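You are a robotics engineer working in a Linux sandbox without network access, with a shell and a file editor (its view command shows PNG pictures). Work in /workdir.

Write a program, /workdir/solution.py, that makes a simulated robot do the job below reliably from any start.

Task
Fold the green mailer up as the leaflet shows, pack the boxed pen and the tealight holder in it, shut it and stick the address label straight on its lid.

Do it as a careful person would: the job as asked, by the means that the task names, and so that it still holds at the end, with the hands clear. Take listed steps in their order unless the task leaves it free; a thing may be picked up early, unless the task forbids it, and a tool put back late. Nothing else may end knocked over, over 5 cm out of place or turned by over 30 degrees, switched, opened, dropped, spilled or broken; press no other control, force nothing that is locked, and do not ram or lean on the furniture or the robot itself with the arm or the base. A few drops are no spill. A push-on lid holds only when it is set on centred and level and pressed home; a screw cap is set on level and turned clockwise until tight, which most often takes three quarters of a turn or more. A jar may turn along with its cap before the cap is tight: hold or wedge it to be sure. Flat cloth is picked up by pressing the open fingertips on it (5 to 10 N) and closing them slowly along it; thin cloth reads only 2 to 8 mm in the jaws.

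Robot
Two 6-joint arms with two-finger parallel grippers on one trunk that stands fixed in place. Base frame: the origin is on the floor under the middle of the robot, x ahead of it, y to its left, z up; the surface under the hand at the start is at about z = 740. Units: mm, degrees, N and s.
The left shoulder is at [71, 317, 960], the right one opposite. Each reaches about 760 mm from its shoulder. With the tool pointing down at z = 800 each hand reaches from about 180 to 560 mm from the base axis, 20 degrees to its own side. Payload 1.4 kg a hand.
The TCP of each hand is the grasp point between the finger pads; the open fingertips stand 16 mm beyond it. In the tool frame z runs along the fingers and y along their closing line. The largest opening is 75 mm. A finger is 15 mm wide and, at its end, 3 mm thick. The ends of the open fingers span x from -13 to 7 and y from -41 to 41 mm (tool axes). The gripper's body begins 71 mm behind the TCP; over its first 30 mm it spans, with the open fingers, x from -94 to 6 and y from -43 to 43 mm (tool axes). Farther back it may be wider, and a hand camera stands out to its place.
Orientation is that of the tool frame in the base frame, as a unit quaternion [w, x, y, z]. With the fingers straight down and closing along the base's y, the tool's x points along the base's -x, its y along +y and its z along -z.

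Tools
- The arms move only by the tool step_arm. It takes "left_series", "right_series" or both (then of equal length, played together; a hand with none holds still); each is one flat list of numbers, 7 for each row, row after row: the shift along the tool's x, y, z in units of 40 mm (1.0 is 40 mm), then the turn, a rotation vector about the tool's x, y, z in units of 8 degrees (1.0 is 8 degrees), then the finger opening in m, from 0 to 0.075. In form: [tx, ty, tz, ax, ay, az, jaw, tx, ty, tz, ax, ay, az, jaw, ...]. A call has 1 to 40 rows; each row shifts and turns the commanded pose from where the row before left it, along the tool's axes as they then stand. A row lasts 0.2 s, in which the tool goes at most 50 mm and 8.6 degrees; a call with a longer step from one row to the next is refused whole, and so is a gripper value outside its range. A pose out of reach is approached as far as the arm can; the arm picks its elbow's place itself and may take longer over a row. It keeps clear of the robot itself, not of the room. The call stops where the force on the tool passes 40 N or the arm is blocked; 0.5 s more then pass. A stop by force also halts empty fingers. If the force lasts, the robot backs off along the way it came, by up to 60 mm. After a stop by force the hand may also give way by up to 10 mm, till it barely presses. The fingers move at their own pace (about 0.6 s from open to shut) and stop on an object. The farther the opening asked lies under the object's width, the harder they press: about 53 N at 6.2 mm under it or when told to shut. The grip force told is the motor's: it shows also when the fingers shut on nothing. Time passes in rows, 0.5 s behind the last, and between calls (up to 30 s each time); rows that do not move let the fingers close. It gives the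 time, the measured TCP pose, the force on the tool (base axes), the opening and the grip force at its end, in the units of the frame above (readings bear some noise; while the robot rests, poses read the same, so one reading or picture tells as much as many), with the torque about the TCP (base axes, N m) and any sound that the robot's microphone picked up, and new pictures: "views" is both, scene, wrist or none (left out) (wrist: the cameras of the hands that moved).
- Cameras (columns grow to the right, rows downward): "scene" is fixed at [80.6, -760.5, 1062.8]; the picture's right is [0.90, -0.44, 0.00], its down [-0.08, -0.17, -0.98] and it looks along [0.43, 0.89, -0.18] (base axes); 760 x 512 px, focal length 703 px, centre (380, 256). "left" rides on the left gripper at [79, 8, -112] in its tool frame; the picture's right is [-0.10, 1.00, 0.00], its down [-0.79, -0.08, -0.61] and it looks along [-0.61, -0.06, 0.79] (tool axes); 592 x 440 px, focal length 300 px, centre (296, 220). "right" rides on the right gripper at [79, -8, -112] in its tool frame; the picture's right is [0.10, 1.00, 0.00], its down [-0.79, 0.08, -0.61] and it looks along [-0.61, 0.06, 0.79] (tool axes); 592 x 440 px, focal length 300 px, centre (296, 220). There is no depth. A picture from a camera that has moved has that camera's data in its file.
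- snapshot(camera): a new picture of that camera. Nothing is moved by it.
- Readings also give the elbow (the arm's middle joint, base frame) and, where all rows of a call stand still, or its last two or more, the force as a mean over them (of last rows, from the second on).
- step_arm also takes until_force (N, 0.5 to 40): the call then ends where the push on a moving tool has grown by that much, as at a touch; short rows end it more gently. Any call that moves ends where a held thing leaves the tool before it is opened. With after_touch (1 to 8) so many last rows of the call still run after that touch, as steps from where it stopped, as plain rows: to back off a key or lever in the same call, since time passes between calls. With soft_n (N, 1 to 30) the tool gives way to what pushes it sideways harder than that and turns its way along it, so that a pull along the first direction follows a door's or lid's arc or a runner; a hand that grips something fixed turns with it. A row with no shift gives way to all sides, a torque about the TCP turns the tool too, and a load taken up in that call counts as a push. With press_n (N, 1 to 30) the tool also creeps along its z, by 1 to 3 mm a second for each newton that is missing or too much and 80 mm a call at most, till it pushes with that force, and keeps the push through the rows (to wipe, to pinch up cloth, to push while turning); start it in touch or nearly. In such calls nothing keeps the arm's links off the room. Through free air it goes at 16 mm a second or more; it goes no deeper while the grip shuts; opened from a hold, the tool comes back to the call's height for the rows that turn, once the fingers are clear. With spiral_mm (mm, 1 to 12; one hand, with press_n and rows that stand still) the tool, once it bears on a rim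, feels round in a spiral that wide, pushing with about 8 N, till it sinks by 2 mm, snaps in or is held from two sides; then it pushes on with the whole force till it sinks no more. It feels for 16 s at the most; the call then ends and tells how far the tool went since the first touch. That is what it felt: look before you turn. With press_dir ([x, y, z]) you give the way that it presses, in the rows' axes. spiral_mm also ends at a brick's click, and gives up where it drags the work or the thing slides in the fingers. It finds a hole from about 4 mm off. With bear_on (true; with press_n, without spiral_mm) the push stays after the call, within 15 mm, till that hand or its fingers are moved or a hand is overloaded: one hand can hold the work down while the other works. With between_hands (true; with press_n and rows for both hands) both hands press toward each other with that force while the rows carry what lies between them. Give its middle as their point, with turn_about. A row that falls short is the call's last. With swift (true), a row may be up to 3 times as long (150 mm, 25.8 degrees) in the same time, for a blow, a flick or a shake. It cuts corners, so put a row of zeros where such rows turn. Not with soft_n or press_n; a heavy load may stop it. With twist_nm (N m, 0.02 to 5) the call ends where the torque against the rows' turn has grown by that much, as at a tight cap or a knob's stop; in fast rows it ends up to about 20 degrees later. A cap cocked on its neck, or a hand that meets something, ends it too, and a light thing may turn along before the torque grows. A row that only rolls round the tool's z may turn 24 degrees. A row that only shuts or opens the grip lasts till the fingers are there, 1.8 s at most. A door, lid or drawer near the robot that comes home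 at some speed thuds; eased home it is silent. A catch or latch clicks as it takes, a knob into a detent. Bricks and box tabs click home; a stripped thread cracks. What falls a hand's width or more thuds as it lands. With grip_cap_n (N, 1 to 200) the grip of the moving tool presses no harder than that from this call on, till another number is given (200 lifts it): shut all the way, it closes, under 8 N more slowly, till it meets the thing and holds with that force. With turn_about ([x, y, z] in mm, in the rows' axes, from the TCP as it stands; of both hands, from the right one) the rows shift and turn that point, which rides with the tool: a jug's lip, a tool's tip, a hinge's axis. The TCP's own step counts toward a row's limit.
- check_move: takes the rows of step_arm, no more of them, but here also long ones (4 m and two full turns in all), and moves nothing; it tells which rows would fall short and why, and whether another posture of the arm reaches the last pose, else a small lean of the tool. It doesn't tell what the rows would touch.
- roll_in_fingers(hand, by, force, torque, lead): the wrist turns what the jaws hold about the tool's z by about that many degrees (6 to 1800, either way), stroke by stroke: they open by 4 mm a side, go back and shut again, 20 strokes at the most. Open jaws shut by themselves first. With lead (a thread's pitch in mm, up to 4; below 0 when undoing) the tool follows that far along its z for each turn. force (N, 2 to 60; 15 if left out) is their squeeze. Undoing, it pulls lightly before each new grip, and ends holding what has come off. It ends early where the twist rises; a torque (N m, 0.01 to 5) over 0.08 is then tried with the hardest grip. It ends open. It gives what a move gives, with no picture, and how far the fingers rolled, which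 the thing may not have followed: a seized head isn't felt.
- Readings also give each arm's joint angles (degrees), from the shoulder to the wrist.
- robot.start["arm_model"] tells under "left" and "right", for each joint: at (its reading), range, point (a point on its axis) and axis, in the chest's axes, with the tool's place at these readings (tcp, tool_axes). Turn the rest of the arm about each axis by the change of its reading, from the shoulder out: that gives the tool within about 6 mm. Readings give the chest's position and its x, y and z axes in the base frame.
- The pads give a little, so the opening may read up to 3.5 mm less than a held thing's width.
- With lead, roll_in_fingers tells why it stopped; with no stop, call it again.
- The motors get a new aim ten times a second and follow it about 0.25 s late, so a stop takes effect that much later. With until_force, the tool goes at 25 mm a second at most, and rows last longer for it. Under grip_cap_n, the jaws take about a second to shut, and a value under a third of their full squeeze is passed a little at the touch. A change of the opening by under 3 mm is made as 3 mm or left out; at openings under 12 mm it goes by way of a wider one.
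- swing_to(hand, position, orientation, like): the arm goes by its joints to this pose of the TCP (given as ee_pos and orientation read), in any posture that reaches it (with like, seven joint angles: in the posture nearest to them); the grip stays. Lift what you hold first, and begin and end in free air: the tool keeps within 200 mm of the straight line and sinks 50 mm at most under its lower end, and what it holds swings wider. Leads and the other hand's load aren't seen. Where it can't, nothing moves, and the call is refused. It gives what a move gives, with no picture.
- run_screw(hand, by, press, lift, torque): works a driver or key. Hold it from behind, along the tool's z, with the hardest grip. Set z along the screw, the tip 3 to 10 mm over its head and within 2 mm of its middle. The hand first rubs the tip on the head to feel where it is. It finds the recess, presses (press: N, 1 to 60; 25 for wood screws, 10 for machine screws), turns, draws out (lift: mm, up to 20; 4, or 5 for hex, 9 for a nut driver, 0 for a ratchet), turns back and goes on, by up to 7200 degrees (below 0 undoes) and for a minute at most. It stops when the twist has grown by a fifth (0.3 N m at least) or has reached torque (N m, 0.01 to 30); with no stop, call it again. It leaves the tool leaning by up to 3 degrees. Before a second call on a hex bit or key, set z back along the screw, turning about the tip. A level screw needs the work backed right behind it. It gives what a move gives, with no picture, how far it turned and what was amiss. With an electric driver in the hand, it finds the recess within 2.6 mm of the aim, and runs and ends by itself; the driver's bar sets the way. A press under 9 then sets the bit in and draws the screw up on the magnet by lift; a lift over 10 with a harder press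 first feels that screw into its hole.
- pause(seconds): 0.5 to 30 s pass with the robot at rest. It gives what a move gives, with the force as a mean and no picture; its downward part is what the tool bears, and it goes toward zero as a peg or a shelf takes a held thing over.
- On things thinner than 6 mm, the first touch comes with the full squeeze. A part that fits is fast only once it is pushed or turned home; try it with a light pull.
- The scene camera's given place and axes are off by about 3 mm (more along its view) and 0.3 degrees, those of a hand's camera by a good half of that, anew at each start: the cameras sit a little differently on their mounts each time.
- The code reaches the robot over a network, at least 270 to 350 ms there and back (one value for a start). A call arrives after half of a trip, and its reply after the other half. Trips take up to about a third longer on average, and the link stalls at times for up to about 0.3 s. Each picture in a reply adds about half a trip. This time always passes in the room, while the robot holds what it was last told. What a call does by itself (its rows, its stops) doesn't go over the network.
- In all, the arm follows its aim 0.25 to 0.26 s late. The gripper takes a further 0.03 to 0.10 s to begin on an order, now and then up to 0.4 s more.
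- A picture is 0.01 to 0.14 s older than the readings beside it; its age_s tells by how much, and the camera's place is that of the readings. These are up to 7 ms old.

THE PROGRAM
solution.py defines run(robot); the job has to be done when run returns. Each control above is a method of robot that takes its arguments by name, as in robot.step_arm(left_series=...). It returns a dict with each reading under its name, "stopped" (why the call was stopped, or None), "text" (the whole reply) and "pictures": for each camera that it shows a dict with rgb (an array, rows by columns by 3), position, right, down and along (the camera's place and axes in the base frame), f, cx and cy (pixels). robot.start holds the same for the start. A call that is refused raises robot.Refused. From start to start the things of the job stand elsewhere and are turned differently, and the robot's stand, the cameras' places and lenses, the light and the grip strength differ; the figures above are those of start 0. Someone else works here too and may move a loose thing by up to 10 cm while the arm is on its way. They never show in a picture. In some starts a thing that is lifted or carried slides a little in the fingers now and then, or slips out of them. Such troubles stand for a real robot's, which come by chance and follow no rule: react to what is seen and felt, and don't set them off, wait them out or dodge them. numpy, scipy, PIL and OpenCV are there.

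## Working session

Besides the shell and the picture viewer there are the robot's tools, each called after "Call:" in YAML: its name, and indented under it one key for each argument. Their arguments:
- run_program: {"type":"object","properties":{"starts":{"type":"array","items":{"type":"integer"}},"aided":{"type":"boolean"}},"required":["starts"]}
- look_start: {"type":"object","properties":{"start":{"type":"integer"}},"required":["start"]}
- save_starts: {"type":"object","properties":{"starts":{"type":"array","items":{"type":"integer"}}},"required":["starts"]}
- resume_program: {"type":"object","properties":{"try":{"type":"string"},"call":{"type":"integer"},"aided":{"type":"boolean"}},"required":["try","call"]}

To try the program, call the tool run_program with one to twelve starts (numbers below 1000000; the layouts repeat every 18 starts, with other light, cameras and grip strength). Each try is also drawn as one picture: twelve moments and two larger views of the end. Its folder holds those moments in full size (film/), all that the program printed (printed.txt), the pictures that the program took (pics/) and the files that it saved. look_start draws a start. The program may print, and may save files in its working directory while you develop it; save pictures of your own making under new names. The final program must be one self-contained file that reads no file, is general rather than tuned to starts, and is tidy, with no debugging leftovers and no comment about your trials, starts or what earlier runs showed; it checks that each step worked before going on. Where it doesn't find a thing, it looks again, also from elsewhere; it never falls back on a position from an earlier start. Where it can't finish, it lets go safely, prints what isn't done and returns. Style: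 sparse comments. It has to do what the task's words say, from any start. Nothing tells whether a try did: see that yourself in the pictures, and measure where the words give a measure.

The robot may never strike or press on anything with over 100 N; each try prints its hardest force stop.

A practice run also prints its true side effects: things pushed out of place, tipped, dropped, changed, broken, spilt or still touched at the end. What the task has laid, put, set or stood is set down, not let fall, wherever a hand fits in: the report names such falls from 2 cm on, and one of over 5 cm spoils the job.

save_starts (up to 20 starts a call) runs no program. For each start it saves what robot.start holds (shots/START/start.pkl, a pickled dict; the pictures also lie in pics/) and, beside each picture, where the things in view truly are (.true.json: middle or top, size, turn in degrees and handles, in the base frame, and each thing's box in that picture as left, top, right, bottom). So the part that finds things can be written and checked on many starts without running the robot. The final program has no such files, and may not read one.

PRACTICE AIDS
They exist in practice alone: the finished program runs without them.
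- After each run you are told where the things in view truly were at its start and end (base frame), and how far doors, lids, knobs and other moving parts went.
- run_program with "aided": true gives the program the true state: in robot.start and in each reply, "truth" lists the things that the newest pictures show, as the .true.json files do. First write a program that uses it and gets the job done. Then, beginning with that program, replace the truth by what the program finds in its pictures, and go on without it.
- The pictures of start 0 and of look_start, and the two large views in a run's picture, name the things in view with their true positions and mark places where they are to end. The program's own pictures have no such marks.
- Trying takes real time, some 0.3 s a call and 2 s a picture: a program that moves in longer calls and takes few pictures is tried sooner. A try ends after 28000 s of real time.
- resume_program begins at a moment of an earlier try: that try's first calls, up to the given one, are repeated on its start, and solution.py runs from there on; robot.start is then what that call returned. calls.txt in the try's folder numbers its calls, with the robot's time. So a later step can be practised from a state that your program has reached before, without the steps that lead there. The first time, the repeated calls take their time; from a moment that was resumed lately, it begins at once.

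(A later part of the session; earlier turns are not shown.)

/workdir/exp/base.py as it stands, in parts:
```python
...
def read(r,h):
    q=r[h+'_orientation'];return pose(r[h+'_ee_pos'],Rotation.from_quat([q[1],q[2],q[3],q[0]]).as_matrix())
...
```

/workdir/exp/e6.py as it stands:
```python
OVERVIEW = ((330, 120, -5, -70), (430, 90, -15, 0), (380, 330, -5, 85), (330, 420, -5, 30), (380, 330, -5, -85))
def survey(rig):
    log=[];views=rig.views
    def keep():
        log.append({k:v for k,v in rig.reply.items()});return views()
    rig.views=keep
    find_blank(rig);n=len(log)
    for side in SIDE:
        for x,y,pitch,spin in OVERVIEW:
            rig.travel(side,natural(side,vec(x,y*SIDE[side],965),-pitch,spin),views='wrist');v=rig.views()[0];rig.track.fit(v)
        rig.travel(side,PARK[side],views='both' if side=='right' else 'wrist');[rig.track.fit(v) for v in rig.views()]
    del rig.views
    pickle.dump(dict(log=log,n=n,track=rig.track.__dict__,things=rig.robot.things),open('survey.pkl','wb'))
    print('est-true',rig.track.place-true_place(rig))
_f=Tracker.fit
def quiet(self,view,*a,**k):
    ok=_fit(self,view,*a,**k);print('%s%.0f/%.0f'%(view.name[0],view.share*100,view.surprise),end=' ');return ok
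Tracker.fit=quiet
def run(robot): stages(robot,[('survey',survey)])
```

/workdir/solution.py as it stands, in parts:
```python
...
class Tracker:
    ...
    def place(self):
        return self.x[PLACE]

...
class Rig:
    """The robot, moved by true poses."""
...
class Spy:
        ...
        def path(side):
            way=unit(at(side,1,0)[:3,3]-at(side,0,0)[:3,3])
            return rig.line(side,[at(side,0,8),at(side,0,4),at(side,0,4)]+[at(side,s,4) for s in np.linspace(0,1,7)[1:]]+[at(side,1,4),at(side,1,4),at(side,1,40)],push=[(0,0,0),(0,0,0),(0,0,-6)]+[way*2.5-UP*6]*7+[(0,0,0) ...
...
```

Call:
run_program:
  starts: [0,1,2,5,8,11,13,15,17]
  aided: true

```text
start 0: the program ran to its end; ended at 110 s after 27 calls; force stops 0; side effects: none; picture: runs/074_start0/film.png
truly, at the start (base frame, mm): green mailer middle [391.0, 113.0, 741.0], turned -75.0 degrees; boxed pen middle [478.0, 519.0, 758.0], turned 28.0 degrees; green mailer inside top [395.0, 114.0, 743.0], turned -75.0 degrees; tealight holder middle [536.0, 447.0, 759.0], turned 26.0 degrees; address label middle [386.0, -282.0, 815.0], turned -76.0 degrees; green mailer right front ear middle [334.0, -28.0, 741.0], turned to -0.0 degrees (shut 90.0, open 0.0); green mailer front wall middle [301.0, 88.0, 741.0], turned to -0.0 degrees (shut 90.0, open 0.0); green mailer right outer wall middle [426.0, -16.0, 741.0], turned to -0.0 degrees (shut 90.0, open 0.0); green mailer right wall top middle [436.0, -52.0, 741.0], turned to 0.0 degrees (shut 90.0, open 0.0); green mailer right inner wall middle [446.0, -88.0, 741.0], turned to 0.0 degrees (shut 90.0, open 0.0); green mailer left front ear middle [270.0, 206.0, 741.0], turned to -0.0 degrees (shut 90.0, open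 0.0); green mailer right back ear middle [512.0, 20.0, 741.0], turned to 0.0 degrees (shut 90.0, open 0.0); green mailer back wall middle [482.0, 137.0, 741.0], turned to -0.0 degrees (shut 90.0, open 0.0); green mailer left outer wall middle [356.0, 241.0, 741.0], turned to -0.0 degrees (shut 90.0, open 0.0); green mailer left wall top middle [346.0, 278.0, 741.0], turned to 0.0 degrees (shut 90.0, open 0.0); label feeder middle [425.0, -272.0, 777.0], turned -76.0 degrees
truly, at the end (base frame, mm): green mailer middle [391.0, 113.0, 741.0], turned -75.0 degrees; boxed pen middle [478.0, 519.0, 758.0], turned 28.0 degrees; green mailer inside top [395.0, 114.0, 743.0], turned -75.0 degrees; tealight holder middle [536.0, 447.0, 759.0], turned 26.0 degrees; address label middle [386.0, -282.0, 815.0], turned -76.0 degrees; green mailer left inner wall middle [337.0, 314.0, 741.0], turned to 0.0 degrees (shut 90.0, open 0.0); green mailer left wall top middle [346.0, 278.0, 741.0], turned to 0.0 degrees (shut 90.0, open 0.0); label feeder middle [425.0, -272.0, 777.0], turned -76.0 degrees; green mailer left outer wall middle [356.0, 241.0, 741.0], turned to -0.0 degrees (shut 90.0, open 0.0); green mailer left front ear middle [270.0, 206.0, 741.0], turned to -0.0 degrees (shut 90.0, open 0.0); green mailer left back ear middle [448.0, 254.0, 741.0], turned to 0.0 degrees (shut 90.0, open 0.0); order board middle [500.0, 474.0, 744.0], turned 26.0 degrees; green mailer left lid wing middle [541.0, 270.0, 741.0], turned to 0.0 degrees (shut 90.0, open 0.0); green mailer front wall middle [301.0, 88.0, 741.0], turned to -0.0 degrees (shut 90.0, open 0.0); green mailer back wall middle [482.0, 137.0, 741.0], turned to -0.0 degrees (shut 90.0, open 0.0); green mailer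 right inner wall middle [446.0, -88.0, 741.0], turned to 0.0 degrees (shut 90.0, open 0.0)
truly, parts that move: green mailer right front ear turns from 90 (shut) to 0 (open) degrees: -0 at the start, -0 to -0 on the way, -0 at the end; green mailer front wall turns from 90 (shut) to 0 (open) degrees: -0 at the start, -0 to -0 on the way, -0 at the end; green mailer right outer wall turns from 90 (shut) to 0 (open) degrees: -0 at the start, -0 to -0 on the way, -0 at the end; green mailer right wall top turns from 90 (shut) to 0 (open) degrees: 0 at the start, 0 to 0 on the way, 0 at the end; green mailer right inner wall turns from 90 (shut) to 0 (open) degrees: 0 at the start, 0 to 0 on the way, 0 at the end; green mailer left front ear turns from 90 (shut) to 0 (open) degrees: -0 at the start, -0 to -0 on the way, -0 at the end; green mailer right back ear turns from 90 (shut) to 0 (open) degrees: 0 at the start, 0 to 0 on the way, 0 at the end; green mailer back wall turns from 90 (shut) to 0 (open) degrees: -0 at the start, -0 to -0 on the way, -0 at the end
s78/2 r78/3 l89/0 l80/3 l71/3 l76/10 l72/10 l76/4 l81/5 r71/4 r64/5 r79/6 r78/9 r76/8 l86/2 l87/5 l89/3 l90/1 l95/2 l91/5 r90/13 r84/9 r0/0 r0/0 r84/1 s77/0 r76/4 est-true [-4.2 -2.8  0.5]
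== survey done: call 27 t 110

start 1: the program ran to its end; ended at 89 s after 24 calls; force stops 0; side effects: none; picture: runs/074_start1/film.png
truly, at the start (base frame, mm): green mailer middle [294.0, -56.0, 741.0], turned -93.0 degrees; boxed pen middle [269.0, 392.0, 758.0], turned 54.0 degrees; green mailer inside top [298.0, -57.0, 743.0], turned -93.0 degrees; tealight holder middle [353.0, 352.0, 759.0], turned 52.0 degrees; address label middle [275.0, -364.0, 815.0], turned -118.0 degrees; green mailer left inner wall middle [303.0, 151.0, 741.0], turned to 0.0 degrees (shut 90.0, open 0.0); green mailer left wall top middle [301.0, 114.0, 741.0], turned to 0.0 degrees (shut 90.0, open 0.0); green mailer left outer wall middle [300.0, 76.0, 741.0], turned to -0.0 degrees (shut 90.0, open 0.0); green mailer front wall middle [201.0, -52.0, 741.0], turned to 0.0 degrees (shut 90.0, open 0.0); green mailer left back ear middle [391.0, 61.0, 741.0], turned to 0.0 degrees (shut 90.0, open 0.0); green mailer right outer wall middle [288.0, -189.0, 741.0], turned to -0.0 degrees (shut 90.0, open 0.0); green mailer right front ear middle [196.0, -173.0, 741.0], turned to -0.0 degrees (shut 90.0, open 0.0); green mailer back wall middle [387.0, -61.0, 741.0], turned to -0.0 degrees (shut 90.0, open 0.0); green mailer right wall top middle [286.0, -227.0, 741.0], turned to 0.0 degrees (shut 90.0, open 0.0); green mailer left front ear middle [207.0, 69.0, 741.0], turned to -0.0 degrees (shut 90.0, open 0.0); green mailer right back ear middle [380.0, -182.0, 741.0], turned to 0.0 degrees (shut 90.0, open 0.0)
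truly, at the end (base frame, mm): green mailer middle [294.0, -56.0, 741.0], turned -93.0 degrees; boxed pen middle [269.0, 392.0, 758.0], turned 54.0 degrees; green mailer inside top [298.0, -57.0, 743.0], turned -93.0 degrees; tealight holder middle [353.0, 352.0, 759.0], turned 52.0 degrees; address label middle [275.0, -364.0, 815.0], turned -118.0 degrees; label feeder middle [310.0, -382.0, 777.0], turned -118.0 degrees; order board middle [309.0, 361.0, 744.0], turned 52.0 degrees; green mailer right inner wall middle [284.0, -264.0, 741.0], turned to 0.0 degrees (shut 90.0, open 0.0); green mailer right wall top middle [286.0, -227.0, 741.0], turned to 0.0 degrees (shut 90.0, open 0.0); green mailer right outer wall middle [288.0, -189.0, 741.0], turned to -0.0 degrees (shut 90.0, open 0.0); green mailer left inner wall middle [303.0, 151.0, 741.0], turned to 0.0 degrees (shut 90.0, open 0.0); green mailer right back ear middle [380.0, -182.0, 741.0], turned to 0.0 degrees (shut 90.0, open 0.0); green mailer right front ear middle [196.0, -173.0, 741.0], turned to -0.0 degrees (shut 90.0, open 0.0); green mailer left wall top middle [301.0, 114.0, 741.0], turned to 0.0 degrees (shut 90.0, open 0.0); green mailer right lid wing middle [474.0, -178.0, 741.0], turned to 0.0 degrees (shut 90.0, open 0.0); green mailer left outer wall middle [300.0, 76.0, 741.0], turned to -0.0 degrees (shut 90.0, open 0.0)
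truly, parts that move: green mailer left inner wall turns from 90 (shut) to 0 (open) degrees: 0 at the start, 0 to 0 on the way, 0 at the end; green mailer left wall top turns from 90 (shut) to 0 (open) degrees: 0 at the start, 0 to 0 on the way, 0 at the end; green mailer left outer wall turns from 90 (shut) to 0 (open) degrees: -0 at the start, -0 to -0 on the way, -0 at the end; green mailer front wall turns from 90 (shut) to 0 (open) degrees: 0 at the start, 0 to 0 on the way, 0 at the end; green mailer left back ear turns from 90 (shut) to 0 (open) degrees: 0 at the start, 0 to 0 on the way, 0 at the end; green mailer right outer wall turns from 90 (shut) to 0 (open) degrees: -0 at the start, -0 to -0 on the way, -0 at the end; green mailer right front ear turns from 90 (shut) to 0 (open) degrees: -0 at the start, -0 to -0 on the way, -0 at the end; green mailer back wall turns from 90 (shut) to 0 (open) degrees: -0 at the start, -0 to -0 on the way, -0 at the end
s88/1 r77/3 l83/4 l77/7 l75/1 l79/5 r78/7 r74/11 r78/12 r70/5 r79/5 l92/5 l87/4 l0/0 l0/0 l70/2 l80/4 r81/7 r85/1 r68/4 r35/1 r88/7 s95/1 r78/2 est-true [ 3.5  6.1 -0. ]
== survey done: call 24 t 89

start 2: the program ran to its end; ended at 102 s after 26 calls; force stops 0; side effects: none; picture: runs/074_start2/film.png
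truly, at the start (base frame, mm): green mailer middle [485.0, 122.0, 741.0], turned -62.0 degrees; boxed pen middle [605.0, 439.0, 758.0], turned -80.0 degrees; green mailer inside top [489.0, 123.0, 743.0], turned -62.0 degrees; tealight holder middle [518.0, 407.0, 759.0], turned -82.0 degrees; address label middle [456.0, -284.0, 815.0], turned -97.0 degrees; green mailer front wall middle [403.0, 77.0, 741.0], turned to 0.0 degrees (shut 90.0, open 0.0); green mailer right front ear middle [462.0, -29.0, 741.0], turned to -0.0 degrees (shut 90.0, open 0.0); green mailer left front ear middle [347.0, 185.0, 741.0], turned to -0.0 degrees (shut 90.0, open 0.0); green mailer right outer wall middle [548.0, 4.0, 741.0], turned to -0.0 degrees (shut 90.0, open 0.0); green mailer right wall top middle [566.0, -29.0, 741.0], turned to 0.0 degrees (shut 90.0, open 0.0); green mailer left inner wall middle [387.0, 305.0, 741.0], turned to 0.0 degrees (shut 90.0, open 0.0); label feeder middle [496.0, -289.0, 777.0], turned -97.0 degrees; green mailer right inner wall middle [584.0, -62.0, 741.0], turned to 0.0 degrees (shut 90.0, open 0.0); green mailer left outer wall middle [422.0, 239.0, 741.0], turned to -0.0 degrees (shut 90.0, open 0.0); green mailer left wall top middle [404.0, 272.0, 741.0], turned to 0.0 degrees (shut 90.0, open 0.0); green mailer back wall middle [568.0, 166.0, 741.0], turned to -0.0 degrees (shut 90.0, open 0.0)
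truly, at the end (base frame, mm): green mailer middle [485.0, 122.0, 741.0], turned -62.0 degrees; boxed pen middle [605.0, 439.0, 758.0], turned -80.0 degrees; green mailer inside top [489.0, 123.0, 743.0], turned -62.0 degrees; tealight holder middle [518.0, 407.0, 759.0], turned -82.0 degrees; address label middle [456.0, -284.0, 815.0], turned -97.0 degrees; green mailer left inner wall middle [387.0, 305.0, 741.0], turned to 0.0 degrees (shut 90.0, open 0.0); green mailer left wall top middle [404.0, 272.0, 741.0], turned to 0.0 degrees (shut 90.0, open 0.0); green mailer left outer wall middle [422.0, 239.0, 741.0], turned to -0.0 degrees (shut 90.0, open 0.0); green mailer left front ear middle [347.0, 185.0, 741.0], turned to -0.0 degrees (shut 90.0, open 0.0); label feeder middle [496.0, -289.0, 777.0], turned -97.0 degrees; green mailer left back ear middle [509.0, 272.0, 741.0], turned to 0.0 degrees (shut 90.0, open 0.0); order board middle [555.0, 432.0, 744.0], turned -82.0 degrees; green mailer front wall middle [403.0, 77.0, 741.0], turned to 0.0 degrees (shut 90.0, open 0.0); green mailer left lid wing middle [595.0, 309.0, 741.0], turned to 0.0 degrees (shut 90.0, open 0.0); green mailer back wall middle [568.0, 166.0, 741.0], turned to -0.0 degrees (shut 90.0, open 0.0); green mailer right front ear middle [462.0, -29.0, 741.0], turned to -0.0 degrees (shut 90.0, open 0.0)
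truly, parts that move: green mailer front wall turns from 90 (shut) to 0 (open) degrees: 0 at the start, 0 to 0 on the way, 0 at the end; green mailer right front ear turns from 90 (shut) to 0 (open) degrees: -0 at the start, -0 to -0 on the way, -0 at the end; green mailer left front ear turns from 90 (shut) to 0 (open) degrees: -0 at the start, -0 to -0 on the way, -0 at the end; green mailer right outer wall turns from 90 (shut) to 0 (open) degrees: -0 at the start, -0 to -0 on the way, -0 at the end; green mailer right wall top turns from 90 (shut) to 0 (open) degrees: 0 at the start, 0 to 0 on the way, 0 at the end; green mailer left inner wall turns from 90 (shut) to 0 (open) degrees: 0 at the start, 0 to 0 on the way, 0 at the end; green mailer right inner wall turns from 90 (shut) to 0 (open) degrees: 0 at the start, 0 to 0 on the way, 0 at the end; green mailer left outer wall turns from 90 (shut) to 0 (open) degrees: -0 at the start, -0 to -0 on the way, -0 at the end
s83/2 r79/5 l80/1 l78/4 l61/5 l71/10 l81/4 l82/1 l75/2 r75/15 r75/2 r83/7 r74/11 l79/4 l88/4 l86/3 l81/2 l92/1 l93/2 r85/16 r83/10 r0/0 r0/0 r79/2 s84/0 r67/3 est-true [-2.7  7.5  0.8]
== survey done: call 26 t 101

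start 5: the program ran to its end; ended at 95 s after 25 calls; force stops 0; side effects: none; picture: runs/074_start5/film.png
truly, at the start (base frame, mm): green mailer middle [394.0, 44.0, 741.0], turned -21.0 degrees; boxed pen middle [404.0, 397.0, 758.0], turned -145.0 degrees; green mailer inside top [396.0, 47.0, 743.0], turned -21.0 degrees; tealight holder middle [339.0, 462.0, 759.0], turned -147.0 degrees; address label middle [385.0, -324.0, 815.0], turned -63.0 degrees; green mailer left back ear middle [315.0, 174.0, 741.0], turned to 0.0 degrees (shut 90.0, open 0.0); green mailer left lid wing middle [356.0, 258.0, 741.0], turned to 0.0 degrees (shut 90.0, open 0.0); green mailer left front ear middle [248.0, 2.0, 741.0], turned to -0.0 degrees (shut 90.0, open 0.0); green mailer front wall middle [360.0, -43.0, 741.0], turned to 0.0 degrees (shut 90.0, open 0.0); green mailer back wall middle [428.0, 131.0, 741.0], turned to -0.0 degrees (shut 90.0, open 0.0); green mailer left outer wall middle [270.0, 92.0, 741.0], turned to -0.0 degrees (shut 90.0, open 0.0); green mailer lid middle [461.0, 216.0, 741.0], turned to -0.0 degrees (shut 90.0, open 0.0); green mailer left wall top middle [235.0, 106.0, 741.0], turned to -0.0 degrees (shut 90.0, open 0.0); green mailer left inner wall middle [200.0, 119.0, 741.0], turned to 0.0 degrees (shut 90.0, open 0.0); green mailer tuck flap middle [493.0, 299.0, 741.0], turned to -0.0 degrees (shut 90.0, open 0.0); green mailer right front ear middle [474.0, -86.0, 741.0], turned to -0.0 degrees (shut 90.0, open 0.0)
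truly, at the end (base frame, mm): green mailer middle [394.0, 44.0, 741.0], turned -21.0 degrees; boxed pen middle [404.0, 397.0, 758.0], turned -145.0 degrees; green mailer inside top [396.0, 47.0, 743.0], turned -21.0 degrees; tealight holder middle [339.0, 462.0, 759.0], turned -147.0 degrees; address label middle [385.0, -324.0, 815.0], turned -63.0 degrees; label feeder middle [421.0, -306.0, 777.0], turned -63.0 degrees; green mailer left lid wing middle [356.0, 258.0, 741.0], turned to 0.0 degrees (shut 90.0, open 0.0); order board middle [377.0, 439.0, 744.0], turned -147.0 degrees; green mailer left back ear middle [315.0, 174.0, 741.0], turned to 0.0 degrees (shut 90.0, open 0.0); green mailer tuck flap middle [493.0, 299.0, 741.0], turned to -0.0 degrees (shut 90.0, open 0.0); green mailer lid middle [461.0, 216.0, 741.0], turned to -0.0 degrees (shut 90.0, open 0.0); green mailer left inner wall middle [200.0, 119.0, 741.0], turned to 0.0 degrees (shut 90.0, open 0.0); green mailer left wall top middle [235.0, 106.0, 741.0], turned to -0.0 degrees (shut 90.0, open 0.0); green mailer back wall middle [428.0, 131.0, 741.0], turned to -0.0 degrees (shut 90.0, open 0.0); green mailer left outer wall middle [270.0, 92.0, 741.0], turned to -0.0 degrees (shut 90.0, open 0.0); green mailer front wall middle [360.0, -43.0, 741.0], turned to 0.0 degrees (shut 90.0, open 0.0)
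truly, parts that move: green mailer left back ear turns from 90 (shut) to 0 (open) degrees: 0 at the start, 0 to 0 on the way, 0 at the end; green mailer left lid wing turns from 90 (shut) to 0 (open) degrees: 0 at the start, 0 to 0 on the way, 0 at the end; green mailer left front ear turns from 90 (shut) to 0 (open) degrees: -0 at the start, -0 to -0 on the way, -0 at the end; green mailer front wall turns from 90 (shut) to 0 (open) degrees: 0 at the start, 0 to 0 on the way, 0 at the end; green mailer back wall turns from 90 (shut) to 0 (open) degrees: -0 at the start, -0 to -0 on the way, -0 at the end; green mailer left outer wall turns from 90 (shut) to 0 (open) degrees: -0 at the start, -0 to -0 on the way, -0 at the end; green mailer lid turns from 90 (shut) to 0 (open) degrees: -0 at the start, -0 to -0 on the way, -0 at the end; green mailer left wall top turns from 90 (shut) to 0 (open) degrees: -0 at the start, -0 to -0 on the way, -0 at the end
s87/1 r89/2 l85/1 l78/3 l76/3 l87/3 l77/3 r70/1 r68/2 r79/6 r77/1 r87/4 l82/2 l92/8 l87/1 l82/1 l91/7 l86/4 r85/5 r81/7 r0/0 r0/0 r50/1 s90/1 r70/5 est-true [ 1.7  0.4 -0.3]
== survey done: call 25 t 94

start 8: the program ran to its end; ended at 104 s after 26 calls; force stops 0; side effects: none; picture: runs/074_start8/film.png
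truly, at the start (base frame, mm): green mailer middle [336.0, 7.0, 741.0], turned -57.0 degrees; boxed pen middle [238.0, 454.0, 758.0], turned 40.0 degrees; green mailer inside top [340.0, 9.0, 743.0], turned -57.0 degrees; tealight holder middle [310.0, 395.0, 759.0], turned 38.0 degrees; address label middle [224.0, -367.0, 815.0], turned -96.0 degrees; green mailer front wall middle [259.0, -45.0, 741.0], turned to 0.0 degrees (shut 90.0, open 0.0); green mailer left front ear middle [193.0, 57.0, 741.0], turned to -0.0 degrees (shut 90.0, open 0.0); order board middle [269.0, 414.0, 744.0], turned 38.0 degrees; green mailer left outer wall middle [263.0, 118.0, 741.0], turned to -0.0 degrees (shut 90.0, open 0.0); green mailer left lid wing middle [430.0, 203.0, 741.0], turned to 0.0 degrees (shut 90.0, open 0.0); green mailer right front ear middle [326.0, -145.0, 741.0], turned to -0.0 degrees (shut 90.0, open 0.0); green mailer back wall middle [415.0, 58.0, 741.0], turned to -0.0 degrees (shut 90.0, open 0.0); green mailer left back ear middle [347.0, 159.0, 741.0], turned to 0.0 degrees (shut 90.0, open 0.0); green mailer right outer wall middle [410.0, -104.0, 741.0], turned to -0.0 degrees (shut 90.0, open 0.0); green mailer left wall top middle [243.0, 149.0, 741.0], turned to 0.0 degrees (shut 90.0, open 0.0); green mailer left inner wall middle [222.0, 181.0, 741.0], turned to 0.0 degrees (shut 90.0, open 0.0)
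truly, at the end (base frame, mm): green mailer middle [336.0, 7.0, 741.0], turned -57.0 degrees; boxed pen middle [238.0, 454.0, 758.0], turned 40.0 degrees; green mailer inside top [340.0, 9.0, 743.0], turned -57.0 degrees; tealight holder middle [310.0, 395.0, 759.0], turned 38.0 degrees; address label middle [224.0, -367.0, 815.0], turned -96.0 degrees; label feeder middle [264.0, -371.0, 777.0], turned -96.0 degrees; order board middle [269.0, 414.0, 744.0], turned 38.0 degrees; green mailer left inner wall middle [222.0, 181.0, 741.0], turned to 0.0 degrees (shut 90.0, open 0.0); green mailer left back ear middle [347.0, 159.0, 741.0], turned to 0.0 degrees (shut 90.0, open 0.0); green mailer left lid wing middle [430.0, 203.0, 741.0], turned to 0.0 degrees (shut 90.0, open 0.0); green mailer right front ear middle [326.0, -145.0, 741.0], turned to -0.0 degrees (shut 90.0, open 0.0); green mailer left wall top middle [243.0, 149.0, 741.0], turned to 0.0 degrees (shut 90.0, open 0.0); green mailer left outer wall middle [263.0, 118.0, 741.0], turned to -0.0 degrees (shut 90.0, open 0.0); green mailer right inner wall middle [451.0, -167.0, 741.0], turned to 0.0 degrees (shut 90.0, open 0.0); green mailer right wall top middle [430.0, -136.0, 741.0], turned to 0.0 degrees (shut 90.0, open 0.0); green mailer right outer wall middle [410.0, -104.0, 741.0], turned to -0.0 degrees (shut 90.0, open 0.0)
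truly, parts that move: green mailer front wall turns from 90 (shut) to 0 (open) degrees: 0 at the start, 0 to 0 on the way, 0 at the end; green mailer left front ear turns from 90 (shut) to 0 (open) degrees: -0 at the start, -0 to -0 on the way, -0 at the end; green mailer left outer wall turns from 90 (shut) to 0 (open) degrees: -0 at the start, -0 to -0 on the way, -0 at the end; green mailer left lid wing turns from 90 (shut) to 0 (open) degrees: 0 at the start, 0 to 0 on the way, 0 at the end; green mailer right front ear turns from 90 (shut) to 0 (open) degrees: -0 at the start, -0 to -0 on the way, -0 at the end; green mailer back wall turns from 90 (shut) to 0 (open) degrees: -0 at the start, -0 to -0 on the way, -0 at the end; green mailer left back ear turns from 90 (shut) to 0 (open) degrees: 0 at the start, 0 to 0 on the way, 0 at the end; green mailer right outer wall turns from 90 (shut) to 0 (open) degrees: -0 at the start, -0 to -0 on the way, -0 at the end
s90/1 r76/4 l80/2 l84/8 l63/3 l81/13 l75/5 l75/8 l78/2 r64/2 r75/3 r83/5 r78/2 l84/4 l84/1 l0/0 l68/2 l80/3 l79/4 r86/3 r79/1 r0/0 r0/0 r72/3 s92/0 r79/4 est-true [ 3.5 -1.3  0.1]
== survey done: call 26 t 103

start 11: the program ran to its end; ended at 104 s after 26 calls; force stops 0; side effects: none; picture: runs/074_start11/film.png
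truly, at the start (base frame, mm): green mailer middle [393.0, -164.0, 741.0], turned -57.0 degrees; boxed pen middle [536.0, 209.0, 758.0], turned -145.0 degrees; green mailer inside top [396.0, -162.0, 743.0], turned -57.0 degrees; tealight holder middle [470.0, 273.0, 759.0], turned -147.0 degrees; address label middle [280.0, -463.0, 815.0], turned -92.0 degrees; green mailer left inner wall middle [280.0, 11.0, 741.0], turned to 0.0 degrees (shut 90.0, open 0.0); green mailer left wall top middle [300.0, -21.0, 741.0], turned to 0.0 degrees (shut 90.0, open 0.0); green mailer left back ear middle [405.0, -13.0, 741.0], turned to 0.0 degrees (shut 90.0, open 0.0); green mailer left outer wall middle [321.0, -53.0, 741.0], turned to -0.0 degrees (shut 90.0, open 0.0); green mailer left front ear middle [250.0, -112.0, 741.0], turned to -0.0 degrees (shut 90.0, open 0.0); green mailer front wall middle [314.0, -215.0, 741.0], turned to 0.0 degrees (shut 90.0, open 0.0); green mailer left lid wing middle [488.0, 31.0, 741.0], turned to 0.0 degrees (shut 90.0, open 0.0); order board middle [508.0, 251.0, 744.0], turned -147.0 degrees; green mailer right front ear middle [381.0, -316.0, 741.0], turned to -0.0 degrees (shut 90.0, open 0.0); green mailer back wall middle [472.0, -114.0, 741.0], turned to -0.0 degrees (shut 90.0, open 0.0); green mailer right outer wall middle [465.0, -276.0, 741.0], turned to -0.0 degrees (shut 90.0, open 0.0)
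truly, at the end (base frame, mm): green mailer middle [393.0, -164.0, 741.0], turned -57.0 degrees; boxed pen middle [536.0, 209.0, 758.0], turned -145.0 degrees; green mailer inside top [396.0, -162.0, 743.0], turned -57.0 degrees; tealight holder middle [470.0, 273.0, 759.0], turned -147.0 degrees; address label middle [280.0, -463.0, 815.0], turned -92.0 degrees; label feeder middle [320.0, -465.0, 777.0], turned -92.0 degrees; green mailer right front ear middle [381.0, -316.0, 741.0], turned to -0.0 degrees (shut 90.0, open 0.0); green mailer front wall middle [314.0, -215.0, 741.0], turned to 0.0 degrees (shut 90.0, open 0.0); green mailer right outer wall middle [465.0, -276.0, 741.0], turned to -0.0 degrees (shut 90.0, open 0.0); green mailer right wall top middle [485.0, -308.0, 741.0], turned to 0.0 degrees (shut 90.0, open 0.0); green mailer right inner wall middle [505.0, -340.0, 741.0], turned to 0.0 degrees (shut 90.0, open 0.0); order board middle [508.0, 251.0, 744.0], turned -147.0 degrees; green mailer left front ear middle [250.0, -112.0, 741.0], turned to -0.0 degrees (shut 90.0, open 0.0); green mailer right back ear middle [536.0, -217.0, 741.0], turned to 0.0 degrees (shut 90.0, open 0.0); green mailer back wall middle [472.0, -114.0, 741.0], turned to -0.0 degrees (shut 90.0, open 0.0); green mailer left outer wall middle [321.0, -53.0, 741.0], turned to -0.0 degrees (shut 90.0, open 0.0)
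truly, parts that move: green mailer left inner wall turns from 90 (shut) to 0 (open) degrees: 0 at the start, 0 to 0 on the way, 0 at the end; green mailer left wall top turns from 90 (shut) to 0 (open) degrees: 0 at the start, 0 to 0 on the way, 0 at the end; green mailer left back ear turns from 90 (shut) to 0 (open) degrees: 0 at the start, 0 to 0 on the way, 0 at the end; green mailer left outer wall turns from 90 (shut) to 0 (open) degrees: -0 at the start, -0 to -0 on the way, -0 at the end; green mailer left front ear turns from 90 (shut) to 0 (open) degrees: -0 at the start, -0 to -0 on the way, -0 at the end; green mailer front wall turns from 90 (shut) to 0 (open) degrees: 0 at the start, 0 to 0 on the way, 0 at the end; green mailer left lid wing turns from 90 (shut) to 0 (open) degrees: 0 at the start, 0 to 0 on the way, 0 at the end; green mailer right front ear turns from 90 (shut) to 0 (open) degrees: -0 at the start, -0 to -0 on the way, -0 at the end
s66/2 r88/1 l78/1 l61/1 l78/2 l80/12 l69/4 r75/2 r80/2 r70/6 r75/1 r76/4 r83/2 l95/2 l81/7 l0/0 l0/0 l62/1 l81/2 r86/4 r85/2 r75/3 r67/1 r89/4 s67/0 r82/1 est-true [ 3.4 -3.5 -0.2]
== survey done: call 26 t 103

start 13: the program ran to its end; ended at 93 s after 24 calls; force stops 0; side effects: none; picture: runs/074_start13/film.png
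truly, at the start (base frame, mm): green mailer middle [320.0, -145.0, 741.0], turned -64.0 degrees; boxed pen middle [499.0, 196.0, 758.0], turned -114.0 degrees; green mailer inside top [324.0, -144.0, 743.0], turned -64.0 degrees; tealight holder middle [409.0, 217.0, 759.0], turned -116.0 degrees; address label middle [266.0, -524.0, 815.0], turned -70.0 degrees; green mailer right front ear middle [290.0, -295.0, 741.0], turned to -0.0 degrees (shut 90.0, open 0.0); green mailer right outer wall middle [378.0, -265.0, 741.0], turned to -0.0 degrees (shut 90.0, open 0.0); green mailer left back ear middle [350.0, 4.0, 741.0], turned to 0.0 degrees (shut 90.0, open 0.0); green mailer front wall middle [236.0, -186.0, 741.0], turned to 0.0 degrees (shut 90.0, open 0.0); green mailer right wall top middle [395.0, -299.0, 741.0], turned to 0.0 degrees (shut 90.0, open 0.0); green mailer left inner wall middle [229.0, 42.0, 741.0], turned to 0.0 degrees (shut 90.0, open 0.0); green mailer left wall top middle [245.0, 8.0, 741.0], turned to 0.0 degrees (shut 90.0, open 0.0); green mailer left lid wing middle [438.0, 37.0, 741.0], turned to 0.0 degrees (shut 90.0, open 0.0); green mailer left outer wall middle [262.0, -26.0, 741.0], turned to -0.0 degrees (shut 90.0, open 0.0); green mailer right inner wall middle [411.0, -333.0, 741.0], turned to 0.0 degrees (shut 90.0, open 0.0); green mailer right back ear middle [456.0, -214.0, 741.0], turned to 0.0 degrees (shut 90.0, open 0.0)
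truly, at the end (base frame, mm): green mailer middle [320.0, -145.0, 741.0], turned -64.0 degrees; boxed pen middle [499.0, 196.0, 758.0], turned -114.0 degrees; green mailer inside top [324.0, -144.0, 743.0], turned -64.0 degrees; tealight holder middle [409.0, 217.0, 759.0], turned -116.0 degrees; address label middle [266.0, -524.0, 815.0], turned -70.0 degrees; green mailer right front ear middle [290.0, -295.0, 741.0], turned to -0.0 degrees (shut 90.0, open 0.0); green mailer right wall top middle [395.0, -299.0, 741.0], turned to 0.0 degrees (shut 90.0, open 0.0); green mailer right outer wall middle [378.0, -265.0, 741.0], turned to -0.0 degrees (shut 90.0, open 0.0); green mailer right inner wall middle [411.0, -333.0, 741.0], turned to 0.0 degrees (shut 90.0, open 0.0); label feeder middle [304.0, -510.0, 777.0], turned -70.0 degrees; green mailer front wall middle [236.0, -186.0, 741.0], turned to 0.0 degrees (shut 90.0, open 0.0); order board middle [454.0, 218.0, 744.0], turned -116.0 degrees; green mailer right back ear middle [456.0, -214.0, 741.0], turned to 0.0 degrees (shut 90.0, open 0.0); green mailer back wall middle [404.0, -104.0, 741.0], turned to -0.0 degrees (shut 90.0, open 0.0); green mailer left front ear middle [184.0, -77.0, 741.0], turned to -0.0 degrees (shut 90.0, open 0.0); green mailer right lid wing middle [536.0, -166.0, 741.0], turned to 0.0 degrees (shut 90.0, open 0.0)
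truly, parts that move: green mailer right front ear turns from 90 (shut) to 0 (open) degrees: -0 at the start, -0 to -0 on the way, -0 at the end; green mailer right outer wall turns from 90 (shut) to 0 (open) degrees: -0 at the start, -0 to -0 on the way, -0 at the end; green mailer left back ear turns from 90 (shut) to 0 (open) degrees: 0 at the start, 0 to 0 on the way, 0 at the end; green mailer front wall turns from 90 (shut) to 0 (open) degrees: 0 at the start, 0 to 0 on the way, 0 at the end; green mailer right wall top turns from 90 (shut) to 0 (open) degrees: 0 at the start, 0 to 0 on the way, 0 at the end; green mailer left inner wall turns from 90 (shut) to 0 (open) degrees: 0 at the start, 0 to 0 on the way, 0 at the end; green mailer left wall top turns from 90 (shut) to 0 (open) degrees: 0 at the start, 0 to 0 on the way, 0 at the end; green mailer left lid wing turns from 90 (shut) to 0 (open) degrees: 0 at the start, 0 to 0 on the way, 0 at the end
s70/7 r80/3 l84/4 l65/4 l78/7 r59/5 r78/4 r79/6 r70/13 r81/7 r79/1 l94/8 l89/6 l0/0 l0/0 l57/1 l88/4 r89/5 r91/13 r75/2 r80/3 r87/3 s70/0 r77/2 est-true [-2.3 -0.4  0.3]
== survey done: call 24 t 92

start 15: the program ran to its end; ended at 113 s after 28 calls; force stops 0; side effects: none; picture: runs/074_start15/film.png
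truly, at the start (base frame, mm): green mailer middle [402.0, 53.0, 741.0], turned -123.0 degrees; boxed pen middle [515.0, 401.0, 758.0], turned -84.0 degrees; green mailer inside top [405.0, 51.0, 743.0], turned -123.0 degrees; tealight holder middle [427.0, 374.0, 759.0], turned -86.0 degrees; address label middle [321.0, -381.0, 815.0], turned -123.0 degrees; green mailer right wall top middle [308.0, -90.0, 741.0], turned to 0.0 degrees (shut 90.0, open 0.0); green mailer right outer wall middle [329.0, -58.0, 741.0], turned to -0.0 degrees (shut 90.0, open 0.0); green mailer right front ear middle [259.0, 2.0, 741.0], turned to -0.0 degrees (shut 90.0, open 0.0); green mailer right inner wall middle [288.0, -121.0, 741.0], turned to 0.0 degrees (shut 90.0, open 0.0); green mailer right back ear middle [413.0, -99.0, 741.0], turned to 0.0 degrees (shut 90.0, open 0.0); green mailer front wall middle [324.0, 104.0, 741.0], turned to 0.0 degrees (shut 90.0, open 0.0); green mailer left front ear middle [391.0, 205.0, 741.0], turned to -0.0 degrees (shut 90.0, open 0.0); green mailer back wall middle [480.0, 2.0, 741.0], turned to -0.0 degrees (shut 90.0, open 0.0); green mailer right lid wing middle [496.0, -143.0, 741.0], turned to 0.0 degrees (shut 90.0, open 0.0); green mailer left outer wall middle [475.0, 164.0, 741.0], turned to -0.0 degrees (shut 90.0, open 0.0); green mailer left wall top middle [496.0, 196.0, 741.0], turned to 0.0 degrees (shut 90.0, open 0.0)
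truly, at the end (base frame, mm): green mailer middle [402.0, 53.0, 741.0], turned -123.0 degrees; boxed pen middle [515.0, 401.0, 758.0], turned -84.0 degrees; green mailer inside top [405.0, 51.0, 743.0], turned -123.0 degrees; tealight holder middle [427.0, 374.0, 759.0], turned -86.0 degrees; address label middle [321.0, -381.0, 815.0], turned -123.0 degrees; label feeder middle [355.0, -403.0, 777.0], turned -123.0 degrees; green mailer left front ear middle [391.0, 205.0, 741.0], turned to -0.0 degrees (shut 90.0, open 0.0); order board middle [465.0, 397.0, 744.0], turned -86.0 degrees; green mailer right inner wall middle [288.0, -121.0, 741.0], turned to 0.0 degrees (shut 90.0, open 0.0); green mailer front wall middle [324.0, 104.0, 741.0], turned to 0.0 degrees (shut 90.0, open 0.0); green mailer left wall top middle [496.0, 196.0, 741.0], turned to 0.0 degrees (shut 90.0, open 0.0); green mailer left inner wall middle [516.0, 227.0, 741.0], turned to 0.0 degrees (shut 90.0, open 0.0); green mailer left outer wall middle [475.0, 164.0, 741.0], turned to -0.0 degrees (shut 90.0, open 0.0); green mailer right wall top middle [308.0, -90.0, 741.0], turned to 0.0 degrees (shut 90.0, open 0.0); green mailer right back ear middle [413.0, -99.0, 741.0], turned to 0.0 degrees (shut 90.0, open 0.0); green mailer right lid wing middle [496.0, -143.0, 741.0], turned to 0.0 degrees (shut 90.0, open 0.0)
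truly, parts that move: green mailer right wall top turns from 90 (shut) to 0 (open) degrees: 0 at the start, 0 to 0 on the way, 0 at the end; green mailer right outer wall turns from 90 (shut) to 0 (open) degrees: -0 at the start, -0 to -0 on the way, -0 at the end; green mailer right front ear turns from 90 (shut) to 0 (open) degrees: -0 at the start, -0 to -0 on the way, -0 at the end; green mailer right inner wall turns from 90 (shut) to 0 (open) degrees: 0 at the start, 0 to 0 on the way, 0 at the end; green mailer right back ear turns from 90 (shut) to 0 (open) degrees: 0 at the start, 0 to 0 on the way, 0 at the end; green mailer front wall turns from 90 (shut) to 0 (open) degrees: 0 at the start, 0 to 0 on the way, 0 at the end; green mailer left front ear turns from 90 (shut) to 0 (open) degrees: -0 at the start, -0 to -0 on the way, -0 at the end; green mailer back wall turns from 90 (shut) to 0 (open) degrees: -0 at the start, -0 to -0 on the way, -0 at the end
s96/12 r84/4 l86/2 l59/4 l76/7 l78/7 l71/5 l81/3 l81/2 r85/3 r75/11 r68/12 r81/7 r76/4 r77/6 l86/2 l77/4 l66/4 l74/2 l64/1 l80/3 r87/4 r91/6 r0/0 r0/0 r66/1 s95/0 r83/2 est-true [ 1.2  1.6 -0.4]
== survey done: call 28 t 113

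start 17: the program ran to its end; ended at 103 s after 26 calls; force stops 0; side effects: none; picture: runs/074_start17/film.png
truly, at the start (base frame, mm): green mailer middle [444.0, 45.0, 741.0], turned -103.0 degrees; boxed pen middle [514.0, 362.0, 758.0], turned -179.0 degrees; green mailer inside top [448.0, 44.0, 743.0], turned -103.0 degrees; tealight holder middle [495.0, 452.0, 759.0], turned 179.0 degrees; address label middle [409.0, -340.0, 815.0], turned -97.0 degrees; green mailer left front ear middle [381.0, 184.0, 741.0], turned to -0.0 degrees (shut 90.0, open 0.0); green mailer right front ear middle [327.0, -52.0, 741.0], turned to -0.0 degrees (shut 90.0, open 0.0); green mailer left outer wall middle [474.0, 175.0, 741.0], turned to -0.0 degrees (shut 90.0, open 0.0); green mailer left wall top middle [482.0, 211.0, 741.0], turned to 0.0 degrees (shut 90.0, open 0.0); green mailer front wall middle [353.0, 66.0, 741.0], turned to 0.0 degrees (shut 90.0, open 0.0); green mailer left inner wall middle [491.0, 248.0, 741.0], turned to 0.0 degrees (shut 90.0, open 0.0); green mailer right outer wall middle [414.0, -85.0, 741.0], turned to -0.0 degrees (shut 90.0, open 0.0); green mailer right wall top middle [405.0, -121.0, 741.0], turned to 0.0 degrees (shut 90.0, open 0.0); green mailer right inner wall middle [397.0, -158.0, 741.0], turned to 0.0 degrees (shut 90.0, open 0.0); green mailer left back ear middle [561.0, 142.0, 741.0], turned to 0.0 degrees (shut 90.0, open 0.0); order board middle [515.0, 412.0, 744.0], turned 179.0 degrees
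truly, at the end (base frame, mm): green mailer middle [444.0, 45.0, 741.0], turned -103.0 degrees; boxed pen middle [514.0, 362.0, 758.0], turned -179.0 degrees; green mailer inside top [448.0, 44.0, 743.0], turned -103.0 degrees; tealight holder middle [495.0, 452.0, 759.0], turned 179.0 degrees; address label middle [409.0, -340.0, 815.0], turned -97.0 degrees; label feeder middle [448.0, -345.0, 777.0], turned -97.0 degrees; green mailer left front ear middle [381.0, 184.0, 741.0], turned to -0.0 degrees (shut 90.0, open 0.0); green mailer right inner wall middle [397.0, -158.0, 741.0], turned to 0.0 degrees (shut 90.0, open 0.0); green mailer left inner wall middle [491.0, 248.0, 741.0], turned to 0.0 degrees (shut 90.0, open 0.0); green mailer left wall top middle [482.0, 211.0, 741.0], turned to 0.0 degrees (shut 90.0, open 0.0); order board middle [515.0, 412.0, 744.0], turned 179.0 degrees; green mailer left outer wall middle [474.0, 175.0, 741.0], turned to -0.0 degrees (shut 90.0, open 0.0); green mailer right wall top middle [405.0, -121.0, 741.0], turned to 0.0 degrees (shut 90.0, open 0.0); green mailer front wall middle [353.0, 66.0, 741.0], turned to 0.0 degrees (shut 90.0, open 0.0); green mailer right outer wall middle [414.0, -85.0, 741.0], turned to -0.0 degrees (shut 90.0, open 0.0); green mailer right front ear middle [327.0, -52.0, 741.0], turned to -0.0 degrees (shut 90.0, open 0.0)
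truly, parts that move: green mailer left front ear turns from 90 (shut) to 0 (open) degrees: -0 at the start, -0 to -0 on the way, -0 at the end; green mailer right front ear turns from 90 (shut) to 0 (open) degrees: -0 at the start, -0 to -0 on the way, -0 at the end; green mailer left outer wall turns from 90 (shut) to 0 (open) degrees: -0 at the start, -0 to -0 on the way, -0 at the end; green mailer left wall top turns from 90 (shut) to 0 (open) degrees: 0 at the start, 0 to 0 on the way, 0 at the end; green mailer front wall turns from 90 (shut) to 0 (open) degrees: 0 at the start, 0 to 0 on the way, 0 at the end; green mailer left inner wall turns from 90 (shut) to 0 (open) degrees: 0 at the start, 0 to 0 on the way, 0 at the end; green mailer right outer wall turns from 90 (shut) to 0 (open) degrees: -0 at the start, -0 to -0 on the way, -0 at the end; green mailer right wall top turns from 90 (shut) to 0 (open) degrees: 0 at the start, 0 to 0 on the way, 0 at the end
s89/6 r85/1 l80/2 l57/1 l75/8 l75/2 l72/1 l83/1 r75/4 r58/7 r80/8 r82/3 r79/1 l86/3 l79/10 l74/5 l79/2 l90/2 l84/4 r83/1 r88/5 r0/0 r0/0 r69/2 s89/0 r87/5 est-true [0.2 7.9 0.1]
== survey done: call 26 t 102
```

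```bash
cd /workdir
cat > tmp/sv.py <<'E'
import sys,pickle;sys.path.insert(0,'/workdir')
from solution import *
STARTS=(0,1,2,5,8,11,13,15,17)
def load(s,run='074'):
    d=pickle.load(open('/workdir/runs/%s_start%d/survey.pkl'%(run,s),'rb'))
    class R: start=d['log'][0]
    rig=Rig(R);rig.track.__dict__.update(d['track']);views=[]
    for r in d['log']: rig.reply=r;views+=rig.views()
    m=d['things']['green mailer'];rig.gauge=np.r_[rig.track.place[:2]-m['centre'][:2],0]
    return rig,views,d['things']
E
cat > /tmp/a.py <<'E'
exec(open('/workdir/tmp/sv.py').read())
rig,views,th=load(17)
t=[cv2.resize(v.rgb[...,::-1].astype(np.uint8),(355,264),interpolation=cv2.INTER_AREA) for v in views[-13:] if v.name!='scene']
cv2.imwrite('/tmp/m.png',np.vstack([np.hstack(t[i:i+4]) for i in range(0,12,4)]))
E
python3 /tmp/a.py
```

```text
(no output)
```

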